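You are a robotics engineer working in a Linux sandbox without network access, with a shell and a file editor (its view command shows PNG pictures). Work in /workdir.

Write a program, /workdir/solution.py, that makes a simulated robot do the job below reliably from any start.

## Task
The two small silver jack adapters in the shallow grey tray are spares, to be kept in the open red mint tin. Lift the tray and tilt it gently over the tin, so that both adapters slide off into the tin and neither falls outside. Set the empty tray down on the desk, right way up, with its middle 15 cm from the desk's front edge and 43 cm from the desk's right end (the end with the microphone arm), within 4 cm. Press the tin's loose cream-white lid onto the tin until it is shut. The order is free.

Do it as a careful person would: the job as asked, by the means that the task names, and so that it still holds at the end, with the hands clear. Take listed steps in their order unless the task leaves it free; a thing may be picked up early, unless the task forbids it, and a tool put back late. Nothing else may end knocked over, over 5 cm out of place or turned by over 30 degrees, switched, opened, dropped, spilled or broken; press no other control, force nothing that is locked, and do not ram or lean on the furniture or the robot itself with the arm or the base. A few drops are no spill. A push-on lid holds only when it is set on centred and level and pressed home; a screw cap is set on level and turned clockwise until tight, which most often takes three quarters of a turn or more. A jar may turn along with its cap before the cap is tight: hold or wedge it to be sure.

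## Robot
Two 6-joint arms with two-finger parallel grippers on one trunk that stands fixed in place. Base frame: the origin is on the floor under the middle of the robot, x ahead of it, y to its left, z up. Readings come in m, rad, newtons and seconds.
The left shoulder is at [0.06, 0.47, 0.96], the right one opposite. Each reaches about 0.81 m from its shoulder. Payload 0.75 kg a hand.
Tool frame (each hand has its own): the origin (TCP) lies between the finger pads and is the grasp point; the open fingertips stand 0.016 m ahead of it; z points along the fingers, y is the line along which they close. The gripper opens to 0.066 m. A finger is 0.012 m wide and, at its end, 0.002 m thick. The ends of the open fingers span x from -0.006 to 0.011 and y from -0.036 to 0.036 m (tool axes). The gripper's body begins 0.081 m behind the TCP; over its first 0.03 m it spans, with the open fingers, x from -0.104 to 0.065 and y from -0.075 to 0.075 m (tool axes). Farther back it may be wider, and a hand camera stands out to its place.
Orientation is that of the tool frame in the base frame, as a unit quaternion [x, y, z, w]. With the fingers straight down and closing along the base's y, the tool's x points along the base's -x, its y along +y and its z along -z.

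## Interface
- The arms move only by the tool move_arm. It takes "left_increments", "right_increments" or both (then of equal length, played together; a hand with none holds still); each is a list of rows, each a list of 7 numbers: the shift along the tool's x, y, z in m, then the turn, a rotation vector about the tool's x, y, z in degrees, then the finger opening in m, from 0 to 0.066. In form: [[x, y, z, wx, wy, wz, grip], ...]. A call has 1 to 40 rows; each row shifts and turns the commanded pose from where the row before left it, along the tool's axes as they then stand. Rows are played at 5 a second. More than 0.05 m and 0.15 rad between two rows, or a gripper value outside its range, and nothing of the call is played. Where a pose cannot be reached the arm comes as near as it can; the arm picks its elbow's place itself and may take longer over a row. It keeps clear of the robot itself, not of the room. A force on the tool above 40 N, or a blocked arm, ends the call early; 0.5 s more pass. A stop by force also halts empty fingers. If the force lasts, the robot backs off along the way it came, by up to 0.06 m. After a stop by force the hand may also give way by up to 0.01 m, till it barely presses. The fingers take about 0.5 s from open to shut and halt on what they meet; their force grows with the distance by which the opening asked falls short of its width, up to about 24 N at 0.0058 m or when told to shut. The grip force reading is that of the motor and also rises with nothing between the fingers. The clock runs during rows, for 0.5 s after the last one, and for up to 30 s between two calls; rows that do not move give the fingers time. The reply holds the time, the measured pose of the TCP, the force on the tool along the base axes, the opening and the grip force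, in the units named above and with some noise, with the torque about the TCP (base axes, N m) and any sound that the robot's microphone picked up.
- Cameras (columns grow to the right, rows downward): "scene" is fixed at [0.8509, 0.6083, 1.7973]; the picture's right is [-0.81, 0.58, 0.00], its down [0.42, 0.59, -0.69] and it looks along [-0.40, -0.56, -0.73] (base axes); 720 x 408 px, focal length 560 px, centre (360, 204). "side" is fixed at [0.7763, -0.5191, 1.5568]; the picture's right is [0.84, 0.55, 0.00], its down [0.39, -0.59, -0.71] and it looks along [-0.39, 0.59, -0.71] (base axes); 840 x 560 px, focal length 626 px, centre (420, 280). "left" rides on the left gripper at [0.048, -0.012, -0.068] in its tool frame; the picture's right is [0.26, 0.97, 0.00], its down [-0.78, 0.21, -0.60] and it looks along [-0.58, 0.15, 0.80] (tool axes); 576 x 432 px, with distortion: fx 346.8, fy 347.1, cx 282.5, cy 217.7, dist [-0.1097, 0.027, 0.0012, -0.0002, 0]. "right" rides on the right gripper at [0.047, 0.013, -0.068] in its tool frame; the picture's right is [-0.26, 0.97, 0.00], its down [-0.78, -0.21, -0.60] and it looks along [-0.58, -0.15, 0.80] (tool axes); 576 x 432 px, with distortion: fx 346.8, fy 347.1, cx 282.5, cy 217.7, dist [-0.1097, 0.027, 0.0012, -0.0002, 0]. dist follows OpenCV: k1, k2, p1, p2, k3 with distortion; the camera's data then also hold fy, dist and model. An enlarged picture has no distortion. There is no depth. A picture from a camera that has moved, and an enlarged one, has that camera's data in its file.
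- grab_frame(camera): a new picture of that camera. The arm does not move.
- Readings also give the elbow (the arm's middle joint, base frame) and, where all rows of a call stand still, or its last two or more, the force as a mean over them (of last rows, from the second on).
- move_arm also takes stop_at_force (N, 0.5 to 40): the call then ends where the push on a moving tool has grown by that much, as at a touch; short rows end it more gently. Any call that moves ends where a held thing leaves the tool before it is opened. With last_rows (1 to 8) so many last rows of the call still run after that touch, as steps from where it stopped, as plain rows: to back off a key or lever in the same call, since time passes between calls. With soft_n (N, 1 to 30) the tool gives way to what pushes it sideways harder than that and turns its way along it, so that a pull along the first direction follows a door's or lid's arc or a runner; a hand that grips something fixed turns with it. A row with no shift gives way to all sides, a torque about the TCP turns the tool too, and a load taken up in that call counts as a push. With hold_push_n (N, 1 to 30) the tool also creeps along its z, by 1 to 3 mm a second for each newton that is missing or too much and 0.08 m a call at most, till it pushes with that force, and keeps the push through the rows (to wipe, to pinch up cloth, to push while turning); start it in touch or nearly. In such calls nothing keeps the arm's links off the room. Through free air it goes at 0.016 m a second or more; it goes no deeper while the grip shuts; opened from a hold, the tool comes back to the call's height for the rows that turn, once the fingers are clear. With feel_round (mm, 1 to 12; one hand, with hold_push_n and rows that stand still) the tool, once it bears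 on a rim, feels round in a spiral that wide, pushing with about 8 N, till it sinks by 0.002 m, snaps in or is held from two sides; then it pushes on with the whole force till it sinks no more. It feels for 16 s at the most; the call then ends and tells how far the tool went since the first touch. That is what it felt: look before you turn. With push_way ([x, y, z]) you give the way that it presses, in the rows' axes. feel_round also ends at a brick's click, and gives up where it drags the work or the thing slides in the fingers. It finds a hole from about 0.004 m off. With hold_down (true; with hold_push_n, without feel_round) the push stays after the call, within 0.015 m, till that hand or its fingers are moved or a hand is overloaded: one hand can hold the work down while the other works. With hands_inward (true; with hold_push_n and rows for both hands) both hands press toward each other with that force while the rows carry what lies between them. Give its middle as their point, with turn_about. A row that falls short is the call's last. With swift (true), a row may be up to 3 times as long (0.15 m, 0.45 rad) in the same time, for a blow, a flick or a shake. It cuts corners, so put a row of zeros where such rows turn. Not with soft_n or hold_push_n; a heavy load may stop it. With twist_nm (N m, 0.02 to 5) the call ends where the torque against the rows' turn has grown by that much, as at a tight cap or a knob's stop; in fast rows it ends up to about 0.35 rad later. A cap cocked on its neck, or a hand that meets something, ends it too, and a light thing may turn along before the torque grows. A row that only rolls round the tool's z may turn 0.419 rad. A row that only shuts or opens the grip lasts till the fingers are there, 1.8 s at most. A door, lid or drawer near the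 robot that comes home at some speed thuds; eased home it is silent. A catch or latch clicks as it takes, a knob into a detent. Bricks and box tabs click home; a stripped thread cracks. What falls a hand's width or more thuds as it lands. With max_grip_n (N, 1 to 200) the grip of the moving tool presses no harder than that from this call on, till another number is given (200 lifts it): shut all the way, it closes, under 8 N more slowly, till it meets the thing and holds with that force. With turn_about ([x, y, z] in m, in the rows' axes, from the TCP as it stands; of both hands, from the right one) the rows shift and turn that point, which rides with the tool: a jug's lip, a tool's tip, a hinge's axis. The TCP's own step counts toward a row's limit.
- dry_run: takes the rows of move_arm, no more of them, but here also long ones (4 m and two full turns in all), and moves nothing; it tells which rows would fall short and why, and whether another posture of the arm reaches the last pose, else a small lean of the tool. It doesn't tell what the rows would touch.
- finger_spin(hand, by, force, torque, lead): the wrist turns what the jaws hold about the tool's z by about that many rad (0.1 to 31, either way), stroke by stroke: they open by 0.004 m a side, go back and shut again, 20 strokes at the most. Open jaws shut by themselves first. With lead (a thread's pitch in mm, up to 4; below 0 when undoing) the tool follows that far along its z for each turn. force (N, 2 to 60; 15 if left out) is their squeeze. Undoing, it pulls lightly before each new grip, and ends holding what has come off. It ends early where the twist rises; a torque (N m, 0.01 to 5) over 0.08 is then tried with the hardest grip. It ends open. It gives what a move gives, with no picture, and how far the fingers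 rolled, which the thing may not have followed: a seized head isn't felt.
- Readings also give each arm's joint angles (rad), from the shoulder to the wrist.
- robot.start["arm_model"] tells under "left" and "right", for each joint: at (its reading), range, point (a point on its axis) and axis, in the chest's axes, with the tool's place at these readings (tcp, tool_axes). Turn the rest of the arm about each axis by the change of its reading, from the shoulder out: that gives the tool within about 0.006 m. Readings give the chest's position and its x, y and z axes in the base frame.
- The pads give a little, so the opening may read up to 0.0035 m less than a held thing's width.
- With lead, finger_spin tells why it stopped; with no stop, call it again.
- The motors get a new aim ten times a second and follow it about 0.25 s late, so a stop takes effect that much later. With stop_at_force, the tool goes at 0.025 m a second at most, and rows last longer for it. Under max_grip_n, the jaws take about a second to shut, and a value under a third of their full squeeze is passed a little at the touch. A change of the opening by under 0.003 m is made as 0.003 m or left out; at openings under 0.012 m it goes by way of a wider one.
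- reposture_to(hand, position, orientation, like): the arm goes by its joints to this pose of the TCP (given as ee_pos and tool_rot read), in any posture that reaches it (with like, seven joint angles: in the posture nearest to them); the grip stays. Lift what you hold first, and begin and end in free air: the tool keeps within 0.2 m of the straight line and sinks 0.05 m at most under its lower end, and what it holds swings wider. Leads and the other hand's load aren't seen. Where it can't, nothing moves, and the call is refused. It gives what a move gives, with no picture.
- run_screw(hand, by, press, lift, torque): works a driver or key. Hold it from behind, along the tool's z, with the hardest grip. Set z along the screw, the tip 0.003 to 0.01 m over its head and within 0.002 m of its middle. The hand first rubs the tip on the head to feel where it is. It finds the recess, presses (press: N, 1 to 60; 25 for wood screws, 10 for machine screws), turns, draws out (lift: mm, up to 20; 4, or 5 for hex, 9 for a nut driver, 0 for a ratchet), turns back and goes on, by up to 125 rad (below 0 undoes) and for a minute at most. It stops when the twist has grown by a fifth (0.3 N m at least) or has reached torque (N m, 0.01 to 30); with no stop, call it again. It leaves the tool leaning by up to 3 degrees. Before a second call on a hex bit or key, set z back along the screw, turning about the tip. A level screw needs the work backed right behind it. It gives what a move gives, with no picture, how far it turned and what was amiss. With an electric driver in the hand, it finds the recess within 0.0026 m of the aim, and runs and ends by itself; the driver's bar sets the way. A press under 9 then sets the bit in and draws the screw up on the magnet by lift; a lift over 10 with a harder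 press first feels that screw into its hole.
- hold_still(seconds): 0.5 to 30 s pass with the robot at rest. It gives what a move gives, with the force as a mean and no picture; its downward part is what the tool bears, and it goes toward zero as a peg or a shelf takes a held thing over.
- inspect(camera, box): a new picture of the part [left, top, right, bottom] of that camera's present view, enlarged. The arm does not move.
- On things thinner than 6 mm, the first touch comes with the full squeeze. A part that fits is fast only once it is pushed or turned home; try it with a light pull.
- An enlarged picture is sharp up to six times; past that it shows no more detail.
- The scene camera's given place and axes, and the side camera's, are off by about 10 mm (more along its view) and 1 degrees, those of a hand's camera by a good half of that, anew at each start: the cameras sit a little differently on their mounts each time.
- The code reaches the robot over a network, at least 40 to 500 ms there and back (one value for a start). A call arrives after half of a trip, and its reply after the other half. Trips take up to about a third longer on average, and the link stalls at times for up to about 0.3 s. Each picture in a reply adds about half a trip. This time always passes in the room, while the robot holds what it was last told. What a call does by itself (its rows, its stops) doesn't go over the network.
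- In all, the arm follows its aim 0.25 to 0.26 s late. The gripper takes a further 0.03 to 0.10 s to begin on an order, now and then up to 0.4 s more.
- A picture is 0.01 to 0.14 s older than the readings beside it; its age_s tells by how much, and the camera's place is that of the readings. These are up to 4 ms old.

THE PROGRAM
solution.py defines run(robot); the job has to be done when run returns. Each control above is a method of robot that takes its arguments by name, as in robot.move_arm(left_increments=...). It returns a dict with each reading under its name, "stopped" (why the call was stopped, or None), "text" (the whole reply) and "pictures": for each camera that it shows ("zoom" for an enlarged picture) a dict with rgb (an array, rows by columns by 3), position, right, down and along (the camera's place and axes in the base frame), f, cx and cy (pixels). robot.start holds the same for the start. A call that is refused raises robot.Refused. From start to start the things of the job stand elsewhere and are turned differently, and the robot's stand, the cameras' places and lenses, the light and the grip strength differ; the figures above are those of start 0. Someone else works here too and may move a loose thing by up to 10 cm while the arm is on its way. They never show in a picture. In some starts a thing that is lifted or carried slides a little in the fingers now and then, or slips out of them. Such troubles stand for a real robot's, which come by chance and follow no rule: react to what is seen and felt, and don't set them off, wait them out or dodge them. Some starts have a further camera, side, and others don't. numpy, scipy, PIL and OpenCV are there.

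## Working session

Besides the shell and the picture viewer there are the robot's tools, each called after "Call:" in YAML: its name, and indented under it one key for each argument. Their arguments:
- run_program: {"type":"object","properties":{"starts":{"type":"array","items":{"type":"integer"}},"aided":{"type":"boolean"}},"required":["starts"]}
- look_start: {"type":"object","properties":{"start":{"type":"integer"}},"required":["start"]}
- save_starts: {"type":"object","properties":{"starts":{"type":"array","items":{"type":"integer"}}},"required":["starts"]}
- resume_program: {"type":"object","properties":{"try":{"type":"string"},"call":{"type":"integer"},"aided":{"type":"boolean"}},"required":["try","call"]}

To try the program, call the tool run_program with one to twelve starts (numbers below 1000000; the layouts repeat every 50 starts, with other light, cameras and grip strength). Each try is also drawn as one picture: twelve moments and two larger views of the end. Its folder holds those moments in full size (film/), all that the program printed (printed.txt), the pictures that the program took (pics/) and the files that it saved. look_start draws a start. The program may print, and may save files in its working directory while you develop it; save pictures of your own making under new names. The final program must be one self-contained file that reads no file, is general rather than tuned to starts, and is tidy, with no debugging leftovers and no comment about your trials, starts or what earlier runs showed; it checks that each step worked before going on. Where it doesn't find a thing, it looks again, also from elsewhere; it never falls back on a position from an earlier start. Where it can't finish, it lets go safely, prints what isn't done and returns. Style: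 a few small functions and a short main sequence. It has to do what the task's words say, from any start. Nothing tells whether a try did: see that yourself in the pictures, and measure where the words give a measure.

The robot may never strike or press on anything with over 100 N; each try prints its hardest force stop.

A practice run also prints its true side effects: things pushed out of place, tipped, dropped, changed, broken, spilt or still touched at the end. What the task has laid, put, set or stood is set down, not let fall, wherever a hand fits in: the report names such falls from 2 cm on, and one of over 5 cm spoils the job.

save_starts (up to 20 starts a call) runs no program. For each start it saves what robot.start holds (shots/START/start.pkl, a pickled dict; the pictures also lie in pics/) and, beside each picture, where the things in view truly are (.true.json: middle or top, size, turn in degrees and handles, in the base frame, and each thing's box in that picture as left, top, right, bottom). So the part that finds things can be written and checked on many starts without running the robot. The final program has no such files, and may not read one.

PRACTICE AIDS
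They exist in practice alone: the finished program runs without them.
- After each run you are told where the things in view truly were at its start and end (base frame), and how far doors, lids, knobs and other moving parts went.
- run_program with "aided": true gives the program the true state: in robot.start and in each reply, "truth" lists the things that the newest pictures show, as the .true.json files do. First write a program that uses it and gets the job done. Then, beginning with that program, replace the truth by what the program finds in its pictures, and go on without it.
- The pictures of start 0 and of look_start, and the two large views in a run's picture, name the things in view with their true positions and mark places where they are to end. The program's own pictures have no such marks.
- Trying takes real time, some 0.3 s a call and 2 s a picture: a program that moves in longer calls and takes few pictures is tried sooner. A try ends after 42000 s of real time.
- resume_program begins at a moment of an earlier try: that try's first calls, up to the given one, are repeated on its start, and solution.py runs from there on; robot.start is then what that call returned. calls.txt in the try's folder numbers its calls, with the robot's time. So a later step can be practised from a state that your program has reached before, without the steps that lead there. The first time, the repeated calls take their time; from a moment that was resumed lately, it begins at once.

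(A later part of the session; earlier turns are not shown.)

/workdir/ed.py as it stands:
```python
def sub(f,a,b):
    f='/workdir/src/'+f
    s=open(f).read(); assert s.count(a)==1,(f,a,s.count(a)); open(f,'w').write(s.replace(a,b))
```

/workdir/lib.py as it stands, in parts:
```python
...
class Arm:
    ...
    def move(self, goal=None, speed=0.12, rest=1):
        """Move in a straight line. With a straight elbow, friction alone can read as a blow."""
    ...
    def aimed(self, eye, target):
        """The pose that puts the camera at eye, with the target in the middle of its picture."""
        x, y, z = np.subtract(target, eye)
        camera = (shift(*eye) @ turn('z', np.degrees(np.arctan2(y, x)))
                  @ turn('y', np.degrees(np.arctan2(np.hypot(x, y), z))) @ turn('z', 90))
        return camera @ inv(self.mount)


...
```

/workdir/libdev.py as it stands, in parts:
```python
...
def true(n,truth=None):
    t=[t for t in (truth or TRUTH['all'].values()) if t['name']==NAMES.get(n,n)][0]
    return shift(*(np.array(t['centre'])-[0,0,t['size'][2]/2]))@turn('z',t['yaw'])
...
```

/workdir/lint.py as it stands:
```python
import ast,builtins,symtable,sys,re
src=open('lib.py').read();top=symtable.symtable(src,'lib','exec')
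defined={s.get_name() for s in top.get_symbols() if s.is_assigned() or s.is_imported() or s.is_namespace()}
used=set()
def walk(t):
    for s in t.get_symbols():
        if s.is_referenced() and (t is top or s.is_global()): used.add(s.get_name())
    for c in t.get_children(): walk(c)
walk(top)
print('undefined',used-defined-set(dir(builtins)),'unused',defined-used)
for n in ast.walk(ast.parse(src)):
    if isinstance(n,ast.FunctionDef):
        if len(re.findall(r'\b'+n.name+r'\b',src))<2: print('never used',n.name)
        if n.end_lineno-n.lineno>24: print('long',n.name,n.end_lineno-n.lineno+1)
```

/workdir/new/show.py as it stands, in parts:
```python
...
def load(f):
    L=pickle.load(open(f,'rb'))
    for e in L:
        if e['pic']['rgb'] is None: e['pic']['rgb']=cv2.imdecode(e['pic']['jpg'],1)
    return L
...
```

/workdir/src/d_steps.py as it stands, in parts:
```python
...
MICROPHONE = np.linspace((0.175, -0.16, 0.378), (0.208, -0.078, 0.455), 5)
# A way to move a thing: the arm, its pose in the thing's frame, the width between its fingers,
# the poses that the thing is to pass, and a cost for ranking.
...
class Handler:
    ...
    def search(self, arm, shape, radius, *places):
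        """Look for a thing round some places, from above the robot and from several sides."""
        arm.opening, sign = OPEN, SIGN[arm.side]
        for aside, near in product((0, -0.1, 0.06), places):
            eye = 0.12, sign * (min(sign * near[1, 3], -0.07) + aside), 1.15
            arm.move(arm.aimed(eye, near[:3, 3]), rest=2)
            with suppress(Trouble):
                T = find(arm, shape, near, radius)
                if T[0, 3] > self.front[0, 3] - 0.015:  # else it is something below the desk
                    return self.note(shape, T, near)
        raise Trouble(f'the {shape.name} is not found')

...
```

View /workdir/v/a.png

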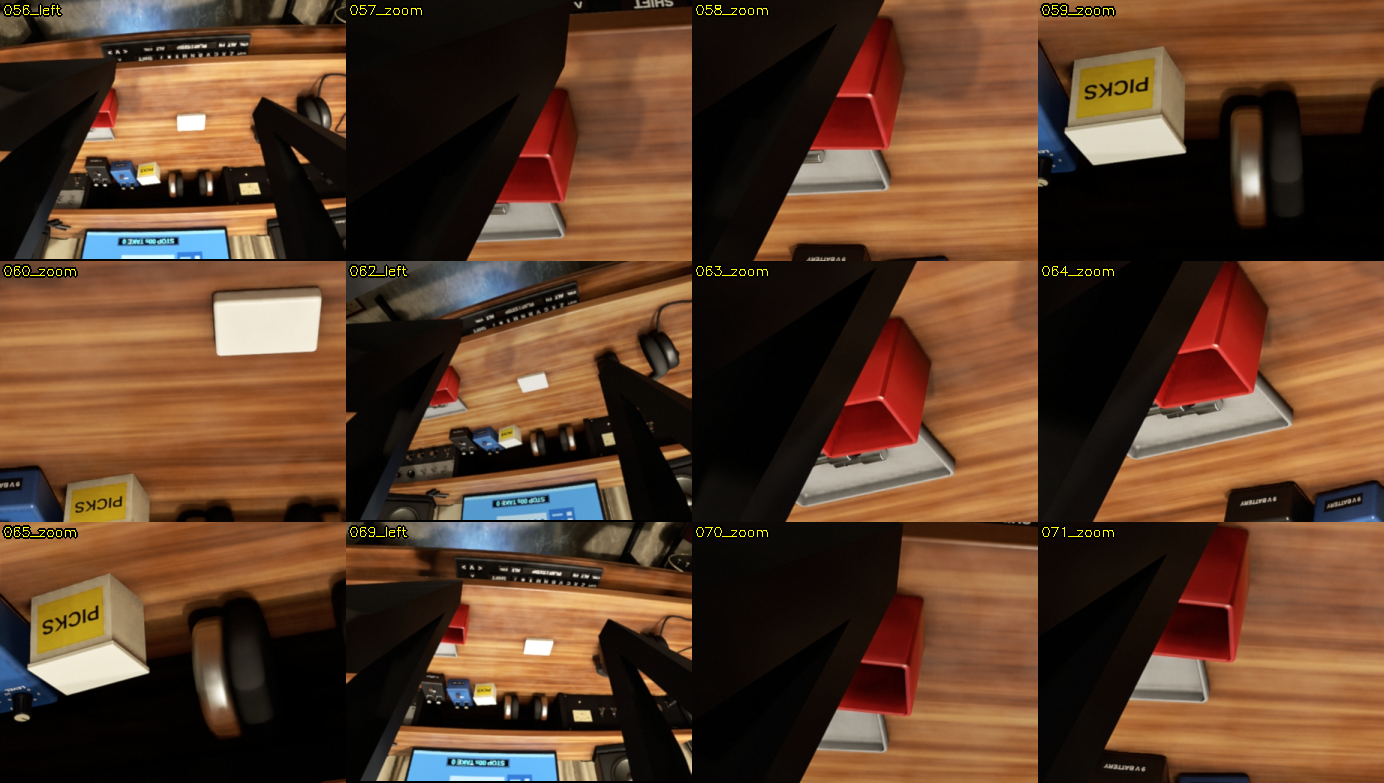

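```bash
cd /workdir; cat src/c_arm.py; sed -n 142,230p src/d_steps.py
```

```text
# ---------------------------------------------------------------- moving an arm

OPEN = 0.066
LIFT = shift(z=0.025)  # things are carried low, so that a slip does no harm
SIGN = {'left': -1, 'right': 1}
STRAIGHT = 49  # the elbow's angle below which the arm is hard to steer
# How far at least each joint's command leads it while its angle falls, and while it rises.
FRICTION = np.array([[-0.05, -1.7, -0.3, 0, -0.1, 0], [0.1, 0.5, 0.3, 0, 0.1, 0]])


def shoulder(side):
    return np.array([0.06, -0.47 * SIGN[side], 0.96])


def tool_pose(side, q):
    """The tool pose of six joint angles."""
    return (shift(*shoulder(side)) @ turn('z', q[0]) @ turn('y', q[1]) @ shift(0.0596, 0, 0.3)
            @ turn('y', q[2]) @ shift(z=0.3) @ turn('z', q[3]) @ turn('y', q[4])
            @ turn('z', q[5]) @ shift(z=0.2))


def joint_angles(side, T):
    """The joint angles of a tool pose, with the elbow up and the wrist bent down."""
    wrist = apply(T, (0, 0, -0.2)) - shoulder(side)
    upper, offset = np.hypot(0.0596, 0.3), np.arctan2(0.0596, 0.3)
    bend = np.arccos(np.clip((wrist @ wrist - upper ** 2 - 0.09) / (0.6 * upper), -1, 1))
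    lift = (np.arctan2(norm(wrist[:2]), wrist[2]) - offset
            - np.arctan2(0.3 * np.sin(bend), upper + 0.3 * np.cos(bend)))
    arm = np.degrees([np.arctan2(wrist[1], wrist[0]), lift, bend + offset])
    M = (turn('z', arm[0]) @ turn('y', arm[1] + arm[2])).T @ T
    return np.r_[arm, np.degrees([np.arctan2(M[1, 2], M[0, 2]), np.arccos(np.clip(M[2, 2], -1, 1)),
                                  np.arctan2(M[2, 1], -M[2, 0])])]


def forearm(side, T):
    """Points along the forearm and the wrist at a tool pose."""
    q = joint_angles(side, T)
    elbow = apply(turn('z', q[0]) @ turn('y', q[1]), (0.0596, 0, 0.3)) + shoulder(side)
    wrist, palm = apply(T, [(0, 0, -0.2), (0, 0, -0.1)])
    return np.r_[np.linspace(elbow, wrist, 12), np.linspace(wrist, palm, 4)]


def stretch(side, *poses):
    """A cost for a straight elbow on a way through the poses; inf if they are out of range."""
    way = [poses[0]] + [T for A, B in zip(poses, poses[1:]) for T in between(A, B, 0.04)]
    q = np.array([joint_angles(side, T) for T in way])
    inside = (q > [-160, -95, 37, -160, 14, -160]) & (q < [160, 66, 170, 160, 120, 160])
    if inside.all() and np.all(np.abs(np.diff(q, axis=0)) < 60):
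        return max(62 - q[:, 2].min(), 0) + 3 * max(STRAIGHT - q[:, 2].min(), 0)
    return np.inf


class Ear:
    """Follows the lid by its sounds: it snaps home and pops loose."""

    def __init__(self):
        self.shut = False

    def listen(self, reading):
        for sound in re.findall('snap|pop', reading['text'].partition('heard:')[2]):
            self.shut = sound == 'snap'


class Arm:
    """One arm with its gripper and its camera."""

    def __init__(self, robot, side, ear):
        self.robot, self.side, self.ear, self.reading = robot, side, ear, robot.start
        self.command, self.opening = self.pose, OPEN
        self.trail = []  # the poses through which the held thing has been carried
        self.low = False  # whether the fingers are down among the things
        self.lens = Picture(robot.start['pictures'][side])
        self.mount = self.given_mount = inv(self.pose) @ self.lens.pose

    @property
    def pose(self):
        return frame(Rotation.from_quat(self.reading[self.side + '_tool_rot']).as_matrix(),
                     self.reading[self.side + '_ee_pos'])

    @property
    def width(self):
        return self.reading[self.side + '_width']

    @property
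    def push(self):
        """The upward force on the tool."""
        return self.reading[self.side + '_contact_force'][2]

    @property
    def joints(self):
        return joint_angles(self.side, self.pose)

    @property
    def lag(self):
        """How far each joint trails its command; the shoulder's lag grows as the tool rests."""
        return joint_angles(self.side, self.command) - self.joints

    @property
    def holding(self):
        return bool(self.trail) and self.width > 0.001

    def play(self, way, rest):
        """Command the poses of a way, then rest for some rows. Returns why it stopped early."""
        rows, shut = [], self.ear.shut
        for T in way:
            step, self.command = inv(self.command) @ T, T
            rows.append([*step[:3, 3], *np.degrees(rotation_vector(step)), self.opening])
        rows = np.array(rows + [[0] * 6 + [self.opening]] * rest).tolist()
        for k in range(0, len(rows), 40):
            self.reading = self.robot.move_arm(**{self.side + '_increments': rows[k:k + 40]})
            self.ear.listen(self.reading)
            if self.reading['stopped']:
                self.command = self.pose
                return self.reading['stopped']
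            if 'out of reach' in self.reading['text']:
                self.anchor()
                break
        return 'made the lid pop loose' if shut and not self.ear.shut else None

    def anchor(self):
        """Command the present pose anew, since the robot has cut a move short."""
        self.command, side = self.pose, self.side
        with suppress(self.robot.Refused):
            self.reading = self.robot.reposture_to(
                hand=side, position=self.reading[side + '_ee_pos'],
                orientation=self.reading[side + '_tool_rot'],
                like=self.reading[side + '_joint angles'])

    def move(self, goal=None, speed=0.12, rest=1):
        """Move in a straight line. With a straight elbow, friction alone can read as a blow."""
        for _ in range(3):
            stop = self.play([] if goal is None else between(self.command, goal, speed / 5), rest)
            if not stop:
                return
            if 'force' not in stop or self.joints[2] > STRAIGHT:
                break
        raise Trouble(f'the {self.side} arm has {stop}')

    def nudge(self, goal, speed=0.06):
        """Move to a goal nearby, commanding beyond it what the joints lose to sag and friction."""
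        aim, lag = joint_angles(self.side, goal), self.lag
        lag = np.where(aim < self.joints - 0.12, np.minimum(lag, FRICTION[0]), lag)
        lag = np.where(aim > self.joints + 0.12, np.maximum(lag, FRICTION[1]), lag)
        self.move(tool_pose(self.side, aim + lag), speed=speed, rest=0)

    def follow(self, *poses):
        """Carry what the hand holds through the poses, and remember them for the way back."""
        for pose in poses:
            self.nudge(pose, speed=0.08)
            self.trail.append(pose)

    def settle(self, goal, within=0.0015, height=0.003):
        """Nudge the tool until it is read at the goal, or bears on something above it."""
        for _ in range(6):
            rise = (goal - self.pose)[2, 3]
            if (apart(goal, self.pose) < within and abs(rise) < height
                    and norm(rotation_vector(inv(self.pose) @ goal)) < 0.01 + 7 * within):
                break
            if rise < 0 and self.lag[1] > 2:
                break
            self.nudge(goal)

    def sink(self, line, step):
        """Nudge the tool a step down the vertical through a pose. Returns how far it went."""
        height = self.pose[2, 3]
        self.nudge(shift(z=height - step - line[2, 3]) @ line)
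        return height - self.pose[2, 3]

    def touch_down(self, goal, within=0.0015):
        """Come down on a goal whose height is roughly known, until the tool rests lightly."""
        self.low, sunk = True, []
        self.settle(shift(z=0.017) @ goal, within, height=0.005)
        while self.pose[2, 3] > goal[2, 3] - 0.03 and len(sunk) < 20:
            sunk.append(self.sink(goal, 0.004))
            early = max((self.pose - goal)[2, 3] - 0.006, 0)  # friction stalls it too
            stalled = len(sunk) > 1 and sum(sunk[-2:]) < 0.003 and self.lag[1] > 1.15 + 60 * early
            if stalled or self.push > 22:
                eased = self.joints + self.lag * 0.8 / max(self.lag[1], 0.8)
                return self.move(tool_pose(self.side, eased), rest=0)
        raise Trouble(f'the {self.side} hand feels nothing to rest on')

    def press(self):
        """Push straight down on what the tool rests on; less hard once that has snapped home."""
        command, pose = self.command, self.pose
        with suppress(Trouble):  # a stop by force is a full press too
            for _ in range(10):
                if self.push < (20 if self.ear.shut else 32):
                    self.sink(pose, 0.008)
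            self.move(rest=2)
            self.move(command, speed=0.06, rest=0)

    def set_fingers(self, opening):
        self.opening = opening
        self.move(rest=4)

    def grip(self, width):
        """Shut the fingers on a thing of a known width."""
        self.low = True
        self.set_fingers(0)
        if self.width > width + 0.002:  # a finger sticks on what it rests on
            self.nudge(shift(z=0.002) @ self.pose)
            self.move(rest=4)
        if not 0.88 * width - 0.001 < self.width < 1.08 * width + 0.003:
            raise Trouble(f'the {self.side} hand has missed its grasp')
        self.trail = [self.pose]

    def lift(self, height=0.025):
        self.settle(shift(z=height) @ self.pose, within=0.005, height=0.005)
        self.move()

    def put(self, goal, within=0.004):
        """Set down what the hand holds and withdraw. Returns the pose in which it let go."""
        self.touch_down(goal, within)
        rest, self.trail = self.pose, []
        self.set_fingers(min(self.width + 0.025, OPEN))
        self.settle(shift(z=0.03) @ rest, within=0.004, height=0.008)
        self.move(hover(rest))
        self.low = False
        return rest

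    def let_go(self):
        """Take what the hand holds back the way it came and set it down; lift an empty hand."""
        if self.holding:
            for pose in [self.pose, *self.trail[::-1]]:
                self.nudge(LIFT @ pose, speed=0.08)
            self.put(self.trail[0])
        elif self.low and self.pose[2, 3] < 0.95:
            self.set_fingers(min(self.width + 0.025, OPEN))
            self.nudge(hover(self.pose))
        self.trail, self.low = [], False

    def look(self, shape=None, at=None, margin=0.02):
        """A picture from the hand's camera: all of its view, or enlarged on a shape at a pose."""
        if shape is None:
            data = self.robot.grab_frame(camera=self.side)['pictures'][self.side]
        else:
            self.lens.pose = self.pose @ self.mount
            pixels, size = self.lens.project(apply(at, shape.hulls[0])), self.lens.rgb.shape[1::-1]
            half = (np.ptp(pixels, axis=0) / 2 + margin * self.lens.scale(at)) / size
            half = np.multiply(size, np.clip(half.max(), 0.09, 0.5))
            middle = np.clip((pixels.min(0) + pixels.max(0)) / 2, half, size - half)
            box = [int(x) for x in (*(middle - half), *(middle + half))]
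            data = self.robot.inspect(camera=self.side, box=box)['pictures']['zoom']
        picture = Picture(data)
        picture.pose = picture.pose @ inv(self.given_mount) @ self.mount
        return picture

    def calibrate(self, poses):
        """Find how the camera truly sits on the hand, from the open fingers in its picture."""
        self.opening = OPEN
        for pose in poses:
            self.move(pose, rest=2)
            picture = self.look()
            tool, seen = fit_fingers(picture, self.pose, self.width)
            if seen > 0.7:
                self.mount = inv(tool) @ picture.pose
                return
        raise Trouble(f'the {self.side} camera does not make out its fingers')

    def viewpoint(self, T):
        """The pose from which the camera sees a thing from close by, clear of the fingers."""
        x, y, _ = T[:3, 3] - shoulder(self.side)
        lean = np.interp(np.hypot(x, y), (0.66, 0.78), (20, 35))
        tool = hand(0, 0, 0, np.degrees(np.arctan2(y, x)), lean)
        return shift(*(T[:3, 3] - apply(tool @ self.mount, (0, -0.035, 0.24)))) @ tool

    def aimed(self, eye, target):
        """The pose that puts the camera at eye, with the target in the middle of its picture."""
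        x, y, z = np.subtract(target, eye)
        camera = (shift(*eye) @ turn('z', np.degrees(np.arctan2(y, x)))
                  @ turn('y', np.degrees(np.arctan2(np.hypot(x, y), z))) @ turn('z', 90))
        return camera @ inv(self.mount)


    def take(self, shape, plans):
        """Grasp a thing by the easiest plan. Returns that and the pose it was seen in."""
        plan, T = self.confirm(shape, plans)
        arm = self.arms[plan.side]
        arm.opening = min(plan.width + 0.028, OPEN)
        if shape is ADAPTER:
            arm.move(hover(T @ plan.grasp) @ shift(0.03), rest=2)
            with suppress(Trouble):
                T = find(arm, shape, T, 0.03)
        else:
            arm.move(hover(T @ plan.grasp), rest=2)
            T = sight(arm, shape, T, 0.35, 0.015, sway=0.02)
        if (self.at[shape.name] @ plan.grasp)[2, 3] < DESK + 0.04:
            arm.touch_down(shift(z=DESK - T[2, 3]) @ T @ plan.grasp)
            T = shift(z=(arm.pose - T @ plan.grasp)[2, 3]) @ T
        else:
            T = close_in(arm, shape, T, plan.grasp)
        arm.grip(plan.width)
        self.homes.setdefault(shape.name, (plan.side, self.at[shape.name]))
        return plan, T

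    def carry(self, shape, plans, height=0.025):
        """Move a thing low over the desk. If it slips out, it is looked for below the hand."""
        plan, T = self.take(shape, plans)
        arm, start, goal = self.arms[plan.side], self.at[shape.name], plan.way[-1]
        T = shift(*(goal - T)[:2, 3]) @ T @ turn('z', heading(goal) - heading(start))
        try:
            arm.lift(height)
            arm.follow(shift(z=height) @ T @ plan.grasp)
            arm.put(T @ plan.grasp)
        except Trouble:
            if not arm.holding:
                self.note(shape, arm.pose @ inv(plan.grasp), start)
            raise
        self.at[shape.name] = goal
```

```bash
cd /workdir; ls shots | tr '\n' ' '; echo; cat > t141.py <<'E'
import json,glob,re
rows={}
for f in glob.glob('shots/*/pics/*.true.json'):
    n=int(f.split('/')[1]); d=json.load(open(f))
    things=d if isinstance(d,list) else d.get('things',d)
    for t in things:
        if t.get('name') in('mint tin','mint tin lid','badge blank tray'):
            rows.setdefault(n%50,{})[t['name']]=(t.get('middle') or t.get('top'),t.get('turn') or t.get('turn_deg'))
for n in sorted(rows): print(n, {k[-4:]:([round(x,3) for x in v[0][:2]],v[1]) for k,v in sorted(rows[n].items())})
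E
python3 t141.py
```

```text
0 1 10 11 12 13 14 15 16 17 18 19 2 20 21 22 23 24 25 26 27 28 29 3 30 31 32 33 35 36 37 38 39 4 5 6 7 8 9 Traceback (most recent call last):
  File "/workdir/t141.py", line 9, in <module>
    for n in sorted(rows): print(n, {k[-4:]:([round(x,3) for x in v[0][:2]],v[1]) for k,v in sorted(rows[n].items())})
                                                                  ~~~~^^^^
TypeError: 'NoneType' object is not subscriptable
```

```bash
cd /workdir; python3 - <<'E'
import json,glob
f=glob.glob('shots/3/pics/*scene.true.json')[0]
print(open(f).read()[:900])
E
```

```text
{"time_s": 0.0, "things": [{"name": "badge blank tray", "centre": [0.45, -0.13, 0.807], "size": [0.15, 0.1, 0.014], "yaw": -90.0, "tilt": 0, "foot_top_z": [0.8, 0.814], "box": [217, 237, 317, 328]}, {"name": "mint tin", "centre": [0.351, 0.049, 0.835], "size": [0.065, 0.05, 0.07], "yaw": 151.0, "tilt": 0, "foot_top_z": [0.8, 0.87], "box": [361, 268, 408, 322]}, {"name": "jack adapter", "centre": [0.45, -0.146, 0.809], "size": [0.046, 0.009, 0.01], "yaw": -90.0, "tilt": 1, "foot_top_z": [0.803, 0.814], "box": [250, 266, 271, 285]}, {"name": "jack adapter", "centre": [0.459, -0.121, 0.809], "size": [0.046, 0.009, 0.01], "yaw": -90.0, "tilt": 1, "foot_top_z": [0.803, 0.814], "box": [256, 278, 278, 297]}, {"name": "studio desk", "top": [0.47, 0.04, 0.8], "size": [1.36, 0.34], "yaw": -90.0}, {"name": "microphone boom", "centre": [0.472, -0.286, 1.223], "handles": [[0.419, -0.429, 1.233]], "mo
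```

```bash
cd /workdir; cat > t141.py <<'E'
import json,glob,re
rows={}
for f in glob.glob('shots/*/pics/*.true.json'):
    n=int(f.split('/')[1]); d=json.load(open(f))
    for t in d['things']:
        if t.get('name') in('mint tin','mint tin lid','badge blank tray','studio desk'):
            rows.setdefault(n%50,{})[t['name']]=(t.get('centre') or t.get('top'),t.get('yaw'))
for n in sorted(rows): print(n, {k[-4:]:([round(x,3) for x in v[0][:2]],v[1]) for k,v in sorted(rows[n].items())})
E
python3 t141.py | sed "s/[][()',{}]//g"
```

```text
0 tray: 0.5 -0.18 -90.0  tin: 0.623 0.044 93.0  lid: 0.5 0.1 -90.0 desk: 0.52 -0.01 -90.0
1 tray: 0.5 -0.13 -90.0  tin: 0.579 0.003 19.0  lid: 0.5 0.15 -90.0 desk: 0.52 0.04 -90.0
2 tray: 0.4 -0.18 -90.0  tin: 0.509 0.019 78.0  lid: 0.4 0.1 -90.0 desk: 0.42 -0.01 -90.0
3 tray: 0.45 -0.13 -90.0  tin: 0.351 0.049 151.0  lid: 0.45 0.15 -90.0 desk: 0.47 0.04 -90.0
4 tray: 0.4 -0.18 -90.0  tin: 0.514 0.035 129.0  lid: 0.4 0.1 -90.0 desk: 0.42 -0.01 -90.0
5 tray: 0.5 -0.18 -90.0  tin: 0.564 -0.014 71.0  lid: 0.5 0.1 -90.0 desk: 0.52 -0.01 -90.0
6 tray: 0.45 -0.18 -90.0  tin: 0.587 -0.015 37.0  lid: 0.45 0.1 -90.0 desk: 0.47 -0.01 -90.0
7 tray: 0.4 -0.13 -90.0  tin: 0.519 0.095 56.0  lid: 0.4 0.15 -90.0 desk: 0.42 0.04 -90.0
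8 tray: 0.4 -0.13 -90.0  tin: 0.53 0.101 176.0  lid: 0.4 0.15 -90.0 desk: 0.42 0.04 -90.0
9 tray: 0.5 -0.18 -90.0  tin: 0.574 0.057 99.0  lid: 0.5 0.1 -90.0 desk: 0.52 -0.01 -90.0
10 tray: 0.4 -0.13 -90.0  tin: 0.321 0.052 168.0  lid: 0.4 0.15 -90.0 desk: 0.42 0.04 -90.0
11 tray: 0.45 -0.13 -90.0  tin: 0.356 0.04 73.0  lid: 0.45 0.15 -90.0 desk: 0.47 0.04 -90.0
12 tray: 0.45 -0.08 -90.0  tin: 0.467 0.052 -28.0  lid: 0.45 0.2 -90.0 desk: 0.47 0.09 -90.0
13 tray: 0.5 -0.13 -90.0  tin: 0.54 0.013 37.0  lid: 0.5 0.15 -90.0 desk: 0.52 0.04 -90.0
14 tray: 0.45 -0.13 -90.0  tin: 0.557 0.056 -96.0  lid: 0.45 0.15 -90.0 desk: 0.47 0.04 -90.0
15 tray: 0.45 -0.08 -90.0  tin: 0.55 -0.004 -3.0  lid: 0.45 0.2 -90.0 desk: 0.47 0.09 -90.0
16 tray: 0.4 -0.13 -90.0  tin: 0.359 0.052 101.0  lid: 0.4 0.15 -90.0 desk: 0.42 0.04 -90.0
17 tray: 0.45 -0.18 -90.0  tin: 0.551 0.077 103.0  lid: 0.45 0.1 -90.0 desk: 0.47 -0.01 -90.0
18 tray: 0.5 -0.13 -90.0  tin: 0.422 0.06 8.0  lid: 0.5 0.15 -90.0 desk: 0.52 0.04 -90.0
19 tray: 0.45 -0.13 -90.0  tin: 0.354 0.059 120.0  lid: 0.45 0.15 -90.0 desk: 0.47 0.04 -90.0
20 tray: 0.4 -0.08 -90.0  tin: 0.358 0.068 -51.0  lid: 0.4 0.2 -90.0 desk: 0.42 0.09 -90.0
21 tray: 0.45 -0.13 -90.0  tin: 0.562 -0.034 -47.0  lid: 0.45 0.15 -90.0 desk: 0.47 0.04 -90.0
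22 tray: 0.4 -0.13 -90.0  tin: 0.494 0.075 -135.0  lid: 0.4 0.15 -90.0 desk: 0.42 0.04 -90.0
23 tray: 0.45 -0.13 -90.0  tin: 0.533 0.118 74.0  lid: 0.45 0.15 -90.0 desk: 0.47 0.04 -90.0
24 tray: 0.45 -0.13 -90.0  tin: 0.517 0.072 12.0  lid: 0.45 0.15 -90.0 desk: 0.47 0.04 -90.0
25 tray: 0.5 -0.18 -90.0  tin: 0.598 0.013 69.0  lid: 0.5 0.1 -90.0 desk: 0.52 -0.01 -90.0
26 tray: 0.45 -0.13 -90.0  tin: 0.365 0.042 -153.0  lid: 0.45 0.15 -90.0 desk: 0.47 0.04 -90.0
27 tray: 0.45 -0.13 -90.0  tin: 0.532 0.067 98.0  lid: 0.45 0.15 -90.0 desk: 0.47 0.04 -90.0
28 tray: 0.5 -0.13 -90.0  tin: 0.595 0.12 -8.0  lid: 0.5 0.15 -90.0 desk: 0.52 0.04 -90.0
29 tray: 0.45 -0.18 -90.0  tin: 0.534 -0.026 -110.0 desk: 0.47 -0.01 -90.0
30 tray: 0.4 -0.13 -90.0  tin: 0.47 0.031 -11.0  lid: 0.4 0.15 -90.0 desk: 0.42 0.04 -90.0
31 tray: 0.5 -0.18 -90.0  tin: 0.582 0.093 -54.0  lid: 0.5 0.1 -90.0 desk: 0.52 -0.01 -90.0
32 tray: 0.5 -0.13 -90.0  tin: 0.406 0.085 125.0  lid: 0.5 0.15 -90.0 desk: 0.52 0.04 -90.0
33 tray: 0.45 -0.08 -90.0  tin: 0.404 0.107 -16.0  lid: 0.45 0.2 -90.0 desk: 0.47 0.09 -90.0
35 tray: 0.5 -0.18 -90.0  tin: 0.412 0.052 -95.0  lid: 0.5 0.1 -90.0 desk: 0.52 -0.01 -90.0
36 tray: 0.5 -0.08 -90.0  tin: 0.565 0.072 -153.0  lid: 0.5 0.2 -90.0 desk: 0.52 0.09 -90.0
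37 tray: 0.45 -0.08 -90.0  tin: 0.521 0.104 -87.0  lid: 0.45 0.2 -90.0 desk: 0.47 0.09 -90.0
38 tray: 0.4 -0.13 -90.0  tin: 0.547 0.079 -82.0  lid: 0.4 0.15 -90.0 desk: 0.42 0.04 -90.0
39 tray: 0.4 -0.13 -90.0  tin: 0.392 0.032 87.0  lid: 0.4 0.15 -90.0 desk: 0.42 0.04 -90.0
```

```bash
cd /workdir; cp -r src src_v13; cat > e1.py <<'E'
from ed import sub
sub('d_steps.py', """        for aside, near in product((0, -0.1, 0.06), places):
            eye = 0.12, sign * (min(sign * near[1, 3], -0.07) + aside), 1.15
            arm.move(arm.aimed(eye, near[:3, 3]), rest=2)
""", """        for (aside, pan), near in product(SEARCH_VIEWS, places):
            eye = 0.12, sign * (min(sign * near[1, 3], -0.07) + aside), 1.15
            arm.move(arm.aimed(eye, near[:3, 3] + (0, sign * pan, 0)), rest=2)
""")
sub('d_steps.py', """# A way to move a thing:""", """# The views of a search: how far the camera and its aim are shifted toward the other arm's side.
SEARCH_VIEWS = (0, 0), (0, 0.12), (-0.1, 0), (0, -0.12), (0.06, 0)
# A way to move a thing:""")
E
python3 e1.py; python3 lint.py; ./mk.sh log; cat brief.sh
```

```text
undefined set() unused {'run'}
long fit 27
#!/bin/bash
# brief.sh run [from] [to] [pattern]
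awk -v a=${2:-0} -v b=${3:-99999} '$1>=a && $1<=b' runs/$1/trace.txt | grep -E "${4:-took|TROUBLE|STOP|STEP|red_|rings|DESK|TRAY|MIC|LIDON|SOUND}" | cut -c1-140
```

Call:
run_program:
  starts: [90,140]
  aided: true

```text
start 90: the program ran to its end; ended at 488 s after 396 calls; force stops 0; side effects: none; picture: runs/066_start90/film.png
truly, at the start (base frame, m): badge blank tray middle [0.5, -0.18, 0.807], turned -90.0 degrees; mint tin middle [0.408, -0.095, 0.835], turned 86.0 degrees; jack adapter middle [0.5, -0.196, 0.809], turned -90.0 degrees; jack adapter middle [0.509, -0.171, 0.809], turned -90.0 degrees; studio desk top [0.52, -0.01, 0.8], turned -90.0 degrees; microphone boom middle [0.522, -0.336, 1.223], turned to 45.0 degrees (shut -5.0, open 45.0); headphones middle [0.521, 0.345, 0.842], turned -70.0 degrees; headphone lead middle [0.495, 0.523, 0.808]; microphone arm middle [0.395, -0.629, 0.965], turned to -20.0 degrees (shut -20.0, open 80.0); monitor controller source dial middle [0.735, 0.47, 0.867], turned to 0.0 degrees (shut 0.0, open 150.0); monitor controller mute switch middle [0.732, 0.4, 0.868], turned to -0.0 degrees (shut 0.0, open 38.0); monitor controller volume knob middle [0.733, 0.56, 0.862], turned to 108.0 degrees (shut 0.0, open 270.0); monitor controller mono switch middle [0.732, 0.355, 0.868], turned to -0.0 degrees (shut 0.0, open 38.0)
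truly, at the end (base frame, m): badge blank tray middle [0.471, -0.304, 0.807], turned -119.0 degrees; mint tin middle [0.421, -0.095, 0.835], turned 88.0 degrees; jack adapter middle [0.429, -0.096, 0.808], turned 67.0 degrees; jack adapter middle [0.411, -0.1, 0.808], turned 88.0 degrees; studio desk top [0.52, -0.01, 0.8], turned -90.0 degrees; mint tin lid middle [0.421, -0.095, 0.876], turned -94.0 degrees; headphones middle [0.521, 0.345, 0.842], turned -70.0 degrees; left control key middle [0.367, 0.236, 0.678], slid to -0.0 (shut 0.0, open 0.002); left alt key middle [0.367, 0.207, 0.678], slid to -0.0 (shut 0.0, open 0.002); right arrow key middle [0.367, -0.091, 0.678], slid to -0.0 (shut 0.0, open 0.002); left shift key middle [0.391, 0.235, 0.678], slid to -0.0 (shut 0.0, open 0.002); function key middle [0.367, 0.182, 0.678], slid to -0.0 (shut 0.0, open 0.002); z key middle [0.391, 0.21, 0.678], slid to -0.0 (shut 0.0, open 0.002); down arrow key middle [0.367, -0.072, 0.678], slid to -0.0 (shut 0.0, open 0.002); caps lock key middle [0.412, 0.237, 0.678], slid to -0.0 (shut 0.0, open 0.002); x key middle [0.391, 0.19, 0.678], slid to -0.0 (shut 0.0, open 0.002)
truly, parts that move: microphone boom turns from -5 (shut) to 45 (open) degrees: 45 at the start, 45 to 45 on the way, 45 at the end; microphone arm turns from -20 (shut) to 80 (open) degrees: -20 at the start, -20 to -20 on the way, -20 at the end; monitor controller source dial turns from 0 (shut) to 150 (open) degrees: 0 at the start, 0 to 0 on the way, 0 at the end; monitor controller mute switch turns from 0 (shut) to 38 (open) degrees: -0 at the start, -0 to -0 on the way, -0 at the end; monitor controller volume knob turns from 0 (shut) to 270 (open) degrees: 108 at the start, 108 to 108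 on the way, 108 at the end; monitor controller mono switch turns from 0 (shut) to 38 (open) degrees: -0 at the start, -0 to -0 on the way, -0 at the end; left alt key slides from 0 (shut) to 2 (open) mm: -0 at the start, -0 to -0 on the way, -0 at the end; left control key slides from 0 (shut) to 2 (open) mm: -0 at the start, -0 to -0 on the way, -0 at the end
The job is done.

start 140: the program ran to its end; ended at 518 s after 353 calls; force stops 0; side effects: none; picture: runs/066_start140/film.png
truly, at the start (base frame, m): badge blank tray middle [0.5, -0.18, 0.807], turned -90.0 degrees; mint tin middle [0.408, -0.095, 0.835], turned 86.0 degrees; jack adapter middle [0.5, -0.196, 0.809], turned -90.0 degrees; jack adapter middle [0.509, -0.171, 0.809], turned -90.0 degrees; studio desk top [0.52, -0.01, 0.8], turned -90.0 degrees; microphone boom middle [0.522, -0.336, 1.223], turned to 45.0 degrees (shut -5.0, open 45.0); mint tin lid middle [0.5, 0.1, 0.806], turned -90.0 degrees; headphones middle [0.521, 0.345, 0.842], turned -70.0 degrees
truly, at the end (base frame, m): badge blank tray middle [0.472, -0.305, 0.807], turned -116.0 degrees; mint tin middle [0.417, -0.098, 0.835], turned 84.0 degrees; jack adapter middle [0.4, -0.102, 0.814], turned 85.0 degrees; jack adapter middle [0.417, -0.106, 0.808], turned 133.0 degrees; studio desk top [0.52, -0.01, 0.8], turned -90.0 degrees; mint tin lid middle [0.417, -0.098, 0.876], turned -95.0 degrees; headphones middle [0.521, 0.345, 0.842], turned -70.0 degrees; right arrow key middle [0.367, -0.091, 0.678], slid to -0.0 (shut 0.0, open 0.002); down arrow key middle [0.367, -0.072, 0.678], slid to -0.0 (shut 0.0, open 0.002); up arrow key middle [0.387, -0.072, 0.678], slid to -0.0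 (shut 0.0, open 0.002); left arrow key middle [0.367, -0.052, 0.678], slid to -0.0 (shut 0.0, open 0.002); headphone lead middle [0.495, 0.523, 0.808]; microphone arm middle [0.395, -0.629, 0.965], turned to -20.0 degrees (shut -20.0, open 80.0); microphone boom middle [0.522, -0.336, 1.223], turned to 45.0 degrees (shut -5.0, open 45.0); space bar middle [0.367, 0.11, 0.678], slid to -0.0 (shut 0.0, open 0.002); computer mouse middle [0.44, -0.48, 0.679], turned -98.0 degrees
truly, parts that move: microphone boom turns from -5 (shut) to 45 (open) degrees: 45 at the start, 45 to 45 on the way, 45 at the end; left alt key slides from 0 (shut) to 2 (open) mm: -0 at the start, -0 to -0 on the way, -0 at the end; function key slides from 0 (shut) to 2 (open) mm: -0 at the start, -0 to -0 on the way, -0 at the end; left control key slides from 0 (shut) to 2 (open) mm: -0 at the start, -0 to -0 on the way, -0 at the end; space bar slides from 0 (shut) to 2 (open) mm: -0 at the start, -0 to -0 on the way, -0 at the end; n key slides from 0 (shut) to 2 (open) mm: -0 at the start, -0 to -0 on the way, -0 at the end; m key slides from 0 (shut) to 2 (open) mm: -0 at the start, -0 to -0 on the way, -0 at the end; comma key slides from 0 (shut) to 2 (open) mm: -0 at the start, -0 to -0 on the way, -0 at the end
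The job is done.
```

```bash
cd /workdir; ./brief.sh 066_start90 | head -40; echo; ./brief.sh 066_start140 | head -40; for n in 41 42 43 44 46; do echo == $n; cat runs/065_start$n/printed.txt; grep -n -i "stop\|force" runs/065_start$n/calls.txt | head -5; done; ls runs/065_start41/film
```

```text
13 view_desk TROUBLE the edges of the desk are not seen
18 view_desk TROUBLE the edges of the desk are not seen
23 DESK (26, 0.25, 0.65, 0.013) tray rel 172,536,0/0,0,88 true 160,550
27 TRAY miss False true 160,550
32 view_desk TROUBLE the edges of the desk are not seen
37 DESK (28, 0.21, 0.65, 0.013) tray rel 162,554,-0/0,0,90 true 160,550
41 TRAY miss False true 160,550
48 view_desk TROUBLE the tray is not seen standing near its place
53 view_desk TROUBLE the edges of the desk are not seen
58 DESK (30, 0.3, 0.65, 0.013) tray rel 162,552,0/0,0,90 true 160,550
69 ==== STEP survey True [('tin', '408,-95,800', 86), ('lid', '500,100,800', -90)]
74 TRAY miss 116,40,0/0,0,30 true 160,550
91 took tray right lean 20 to 489,-302,800/0,0,65
108 TRAY miss -11,15,0/0,0,2 true 130,426
119 took tin right lean 20 to 430,-0,800/0,0,85
157 took tray right lean 25 to 477,-1,947/-65,0,83
252 TRAY miss -15,33,0/0,0,5 true 112,429
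257 #66 rings True
258 ==== STEP fill_tin True [('tin', '427,-2,800', 83), ('lid', '500,100,800', -90)]
262 TRAY miss -14,33,0/0,0,5 true 112,429
275 took tray right lean 20 to 489,-302,800/0,0,65
294 TRAY miss -9,14,0/0,0,1 true 131,426
294 ==== STEP place_tray True [('tin', '427,-2,800', 83), ('lid', '500,100,800', -90)]
311 took lid left lean 20 to 431,-2,895/0,0,-96
343 LIDON 0,0,71/0,0,-1
356 SOUND heard: snap
361 ==== STEP shut_tin True [('tin', '424,-1,800', 83), ('lid', '424,-1,870', -99)]
378 took lid right lean 20 to 417,-98,870/0,0,91
395 ==== STEP return_tin True [('tin', '421,-95,800', 88), ('lid', '421,-95,870', -94)]

13 view_desk TROUBLE the edges of the desk are not seen
18 view_desk TROUBLE the edges of the desk are not seen
23 DESK (26, 0.25, 0.65, 0.013) tray rel 162,554,0/0,0,90 true 160,550
27 TRAY miss False true 160,550
32 view_desk TROUBLE the edges of the desk are not seen
37 DESK (28, 0.21, 0.65, 0.013) tray rel 162,556,0/0,0,90 true 160,550
54 ==== STEP survey True [('tin', '408,-95,800', 86), ('lid', '500,100,800', -90)]
60 TRAY miss 121,43,0/0,0,30 true 160,550
73 took tray right lean 20 to 490,-309,800/0,0,65
91 TRAY miss -11,14,0/0,0,2 true 130,418
101 took tin right lean 20 to 430,-0,800/0,0,85
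138 took tray right lean 25 to 476,-2,947/-65,0,82
243 TRAY miss -4,17,0/0,0,4 true 132,425
248 #64 rings True
249 ==== STEP fill_tin True [('tin', '429,3,800', 81), ('lid', '500,100,800', -90)]
253 TRAY miss -3,16,0/0,0,4 true 132,425
253 ==== STEP place_tray True [('tin', '429,3,800', 81), ('lid', '500,100,800', -90)]
273 took lid left lean 20 to 432,2,895/0,0,-98
292 SOUND heard: snap
299 LIDON 0,0,70/0,0,1
318 ==== STEP shut_tin True [('tin', '427,4,800', 81), ('lid', '427,4,870', -98)]
333 took lid right lean 20 to 415,-98,870/0,0,90
352 ==== STEP return_tin True [('tin', '417,-98,800', 84), ('lid', '417,-98,870', -95)]
== 41
Trouble: the right arm has stopped in row 6 (right hand): the held thing left the tool; the commanded pose is now the measured one.
Trouble: the right arm has stopped in row 6 (right hand): the held thing left the tool; the commanded pose is now the measured one.
Trouble: the right hand has missed its grasp.
Trouble: the right arm has stopped in row 10 (right hand): the held thing left the tool; the commanded pose is now the measured one.
The job is done.
== 42
Trouble: the right arm has stopped in row 1 (right hand): the force on the tool passed its limit at 40 N (the readings are from after the stop); the commanded pose is now the measured one.
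The job is done.
== 43
Trouble: the tin is not seen where it should be.
The job is done.
== 44
Trouble: the left arm has stopped in row 6 (left hand): the held thing left the tool; the commanded pose is now the measured one.
Trouble: the left arm has stopped in row 6 (left hand): the held thing left the tool; the commanded pose is now the measured one.
Trouble: the left hand has missed its grasp.
The job is done.
== 46
Trouble: the right arm has stopped in row 1 (right hand): the held thing left the tool; the commanded pose is now the measured one.
The job is done.
00_0s.png
01_27s.png
02_57s.png
03_80s.png
04_109s.png
05_138s.png
06_181s.png
07_228s.png
08_284s.png
09_350s.png
10_460s.png
11_541s.png
```

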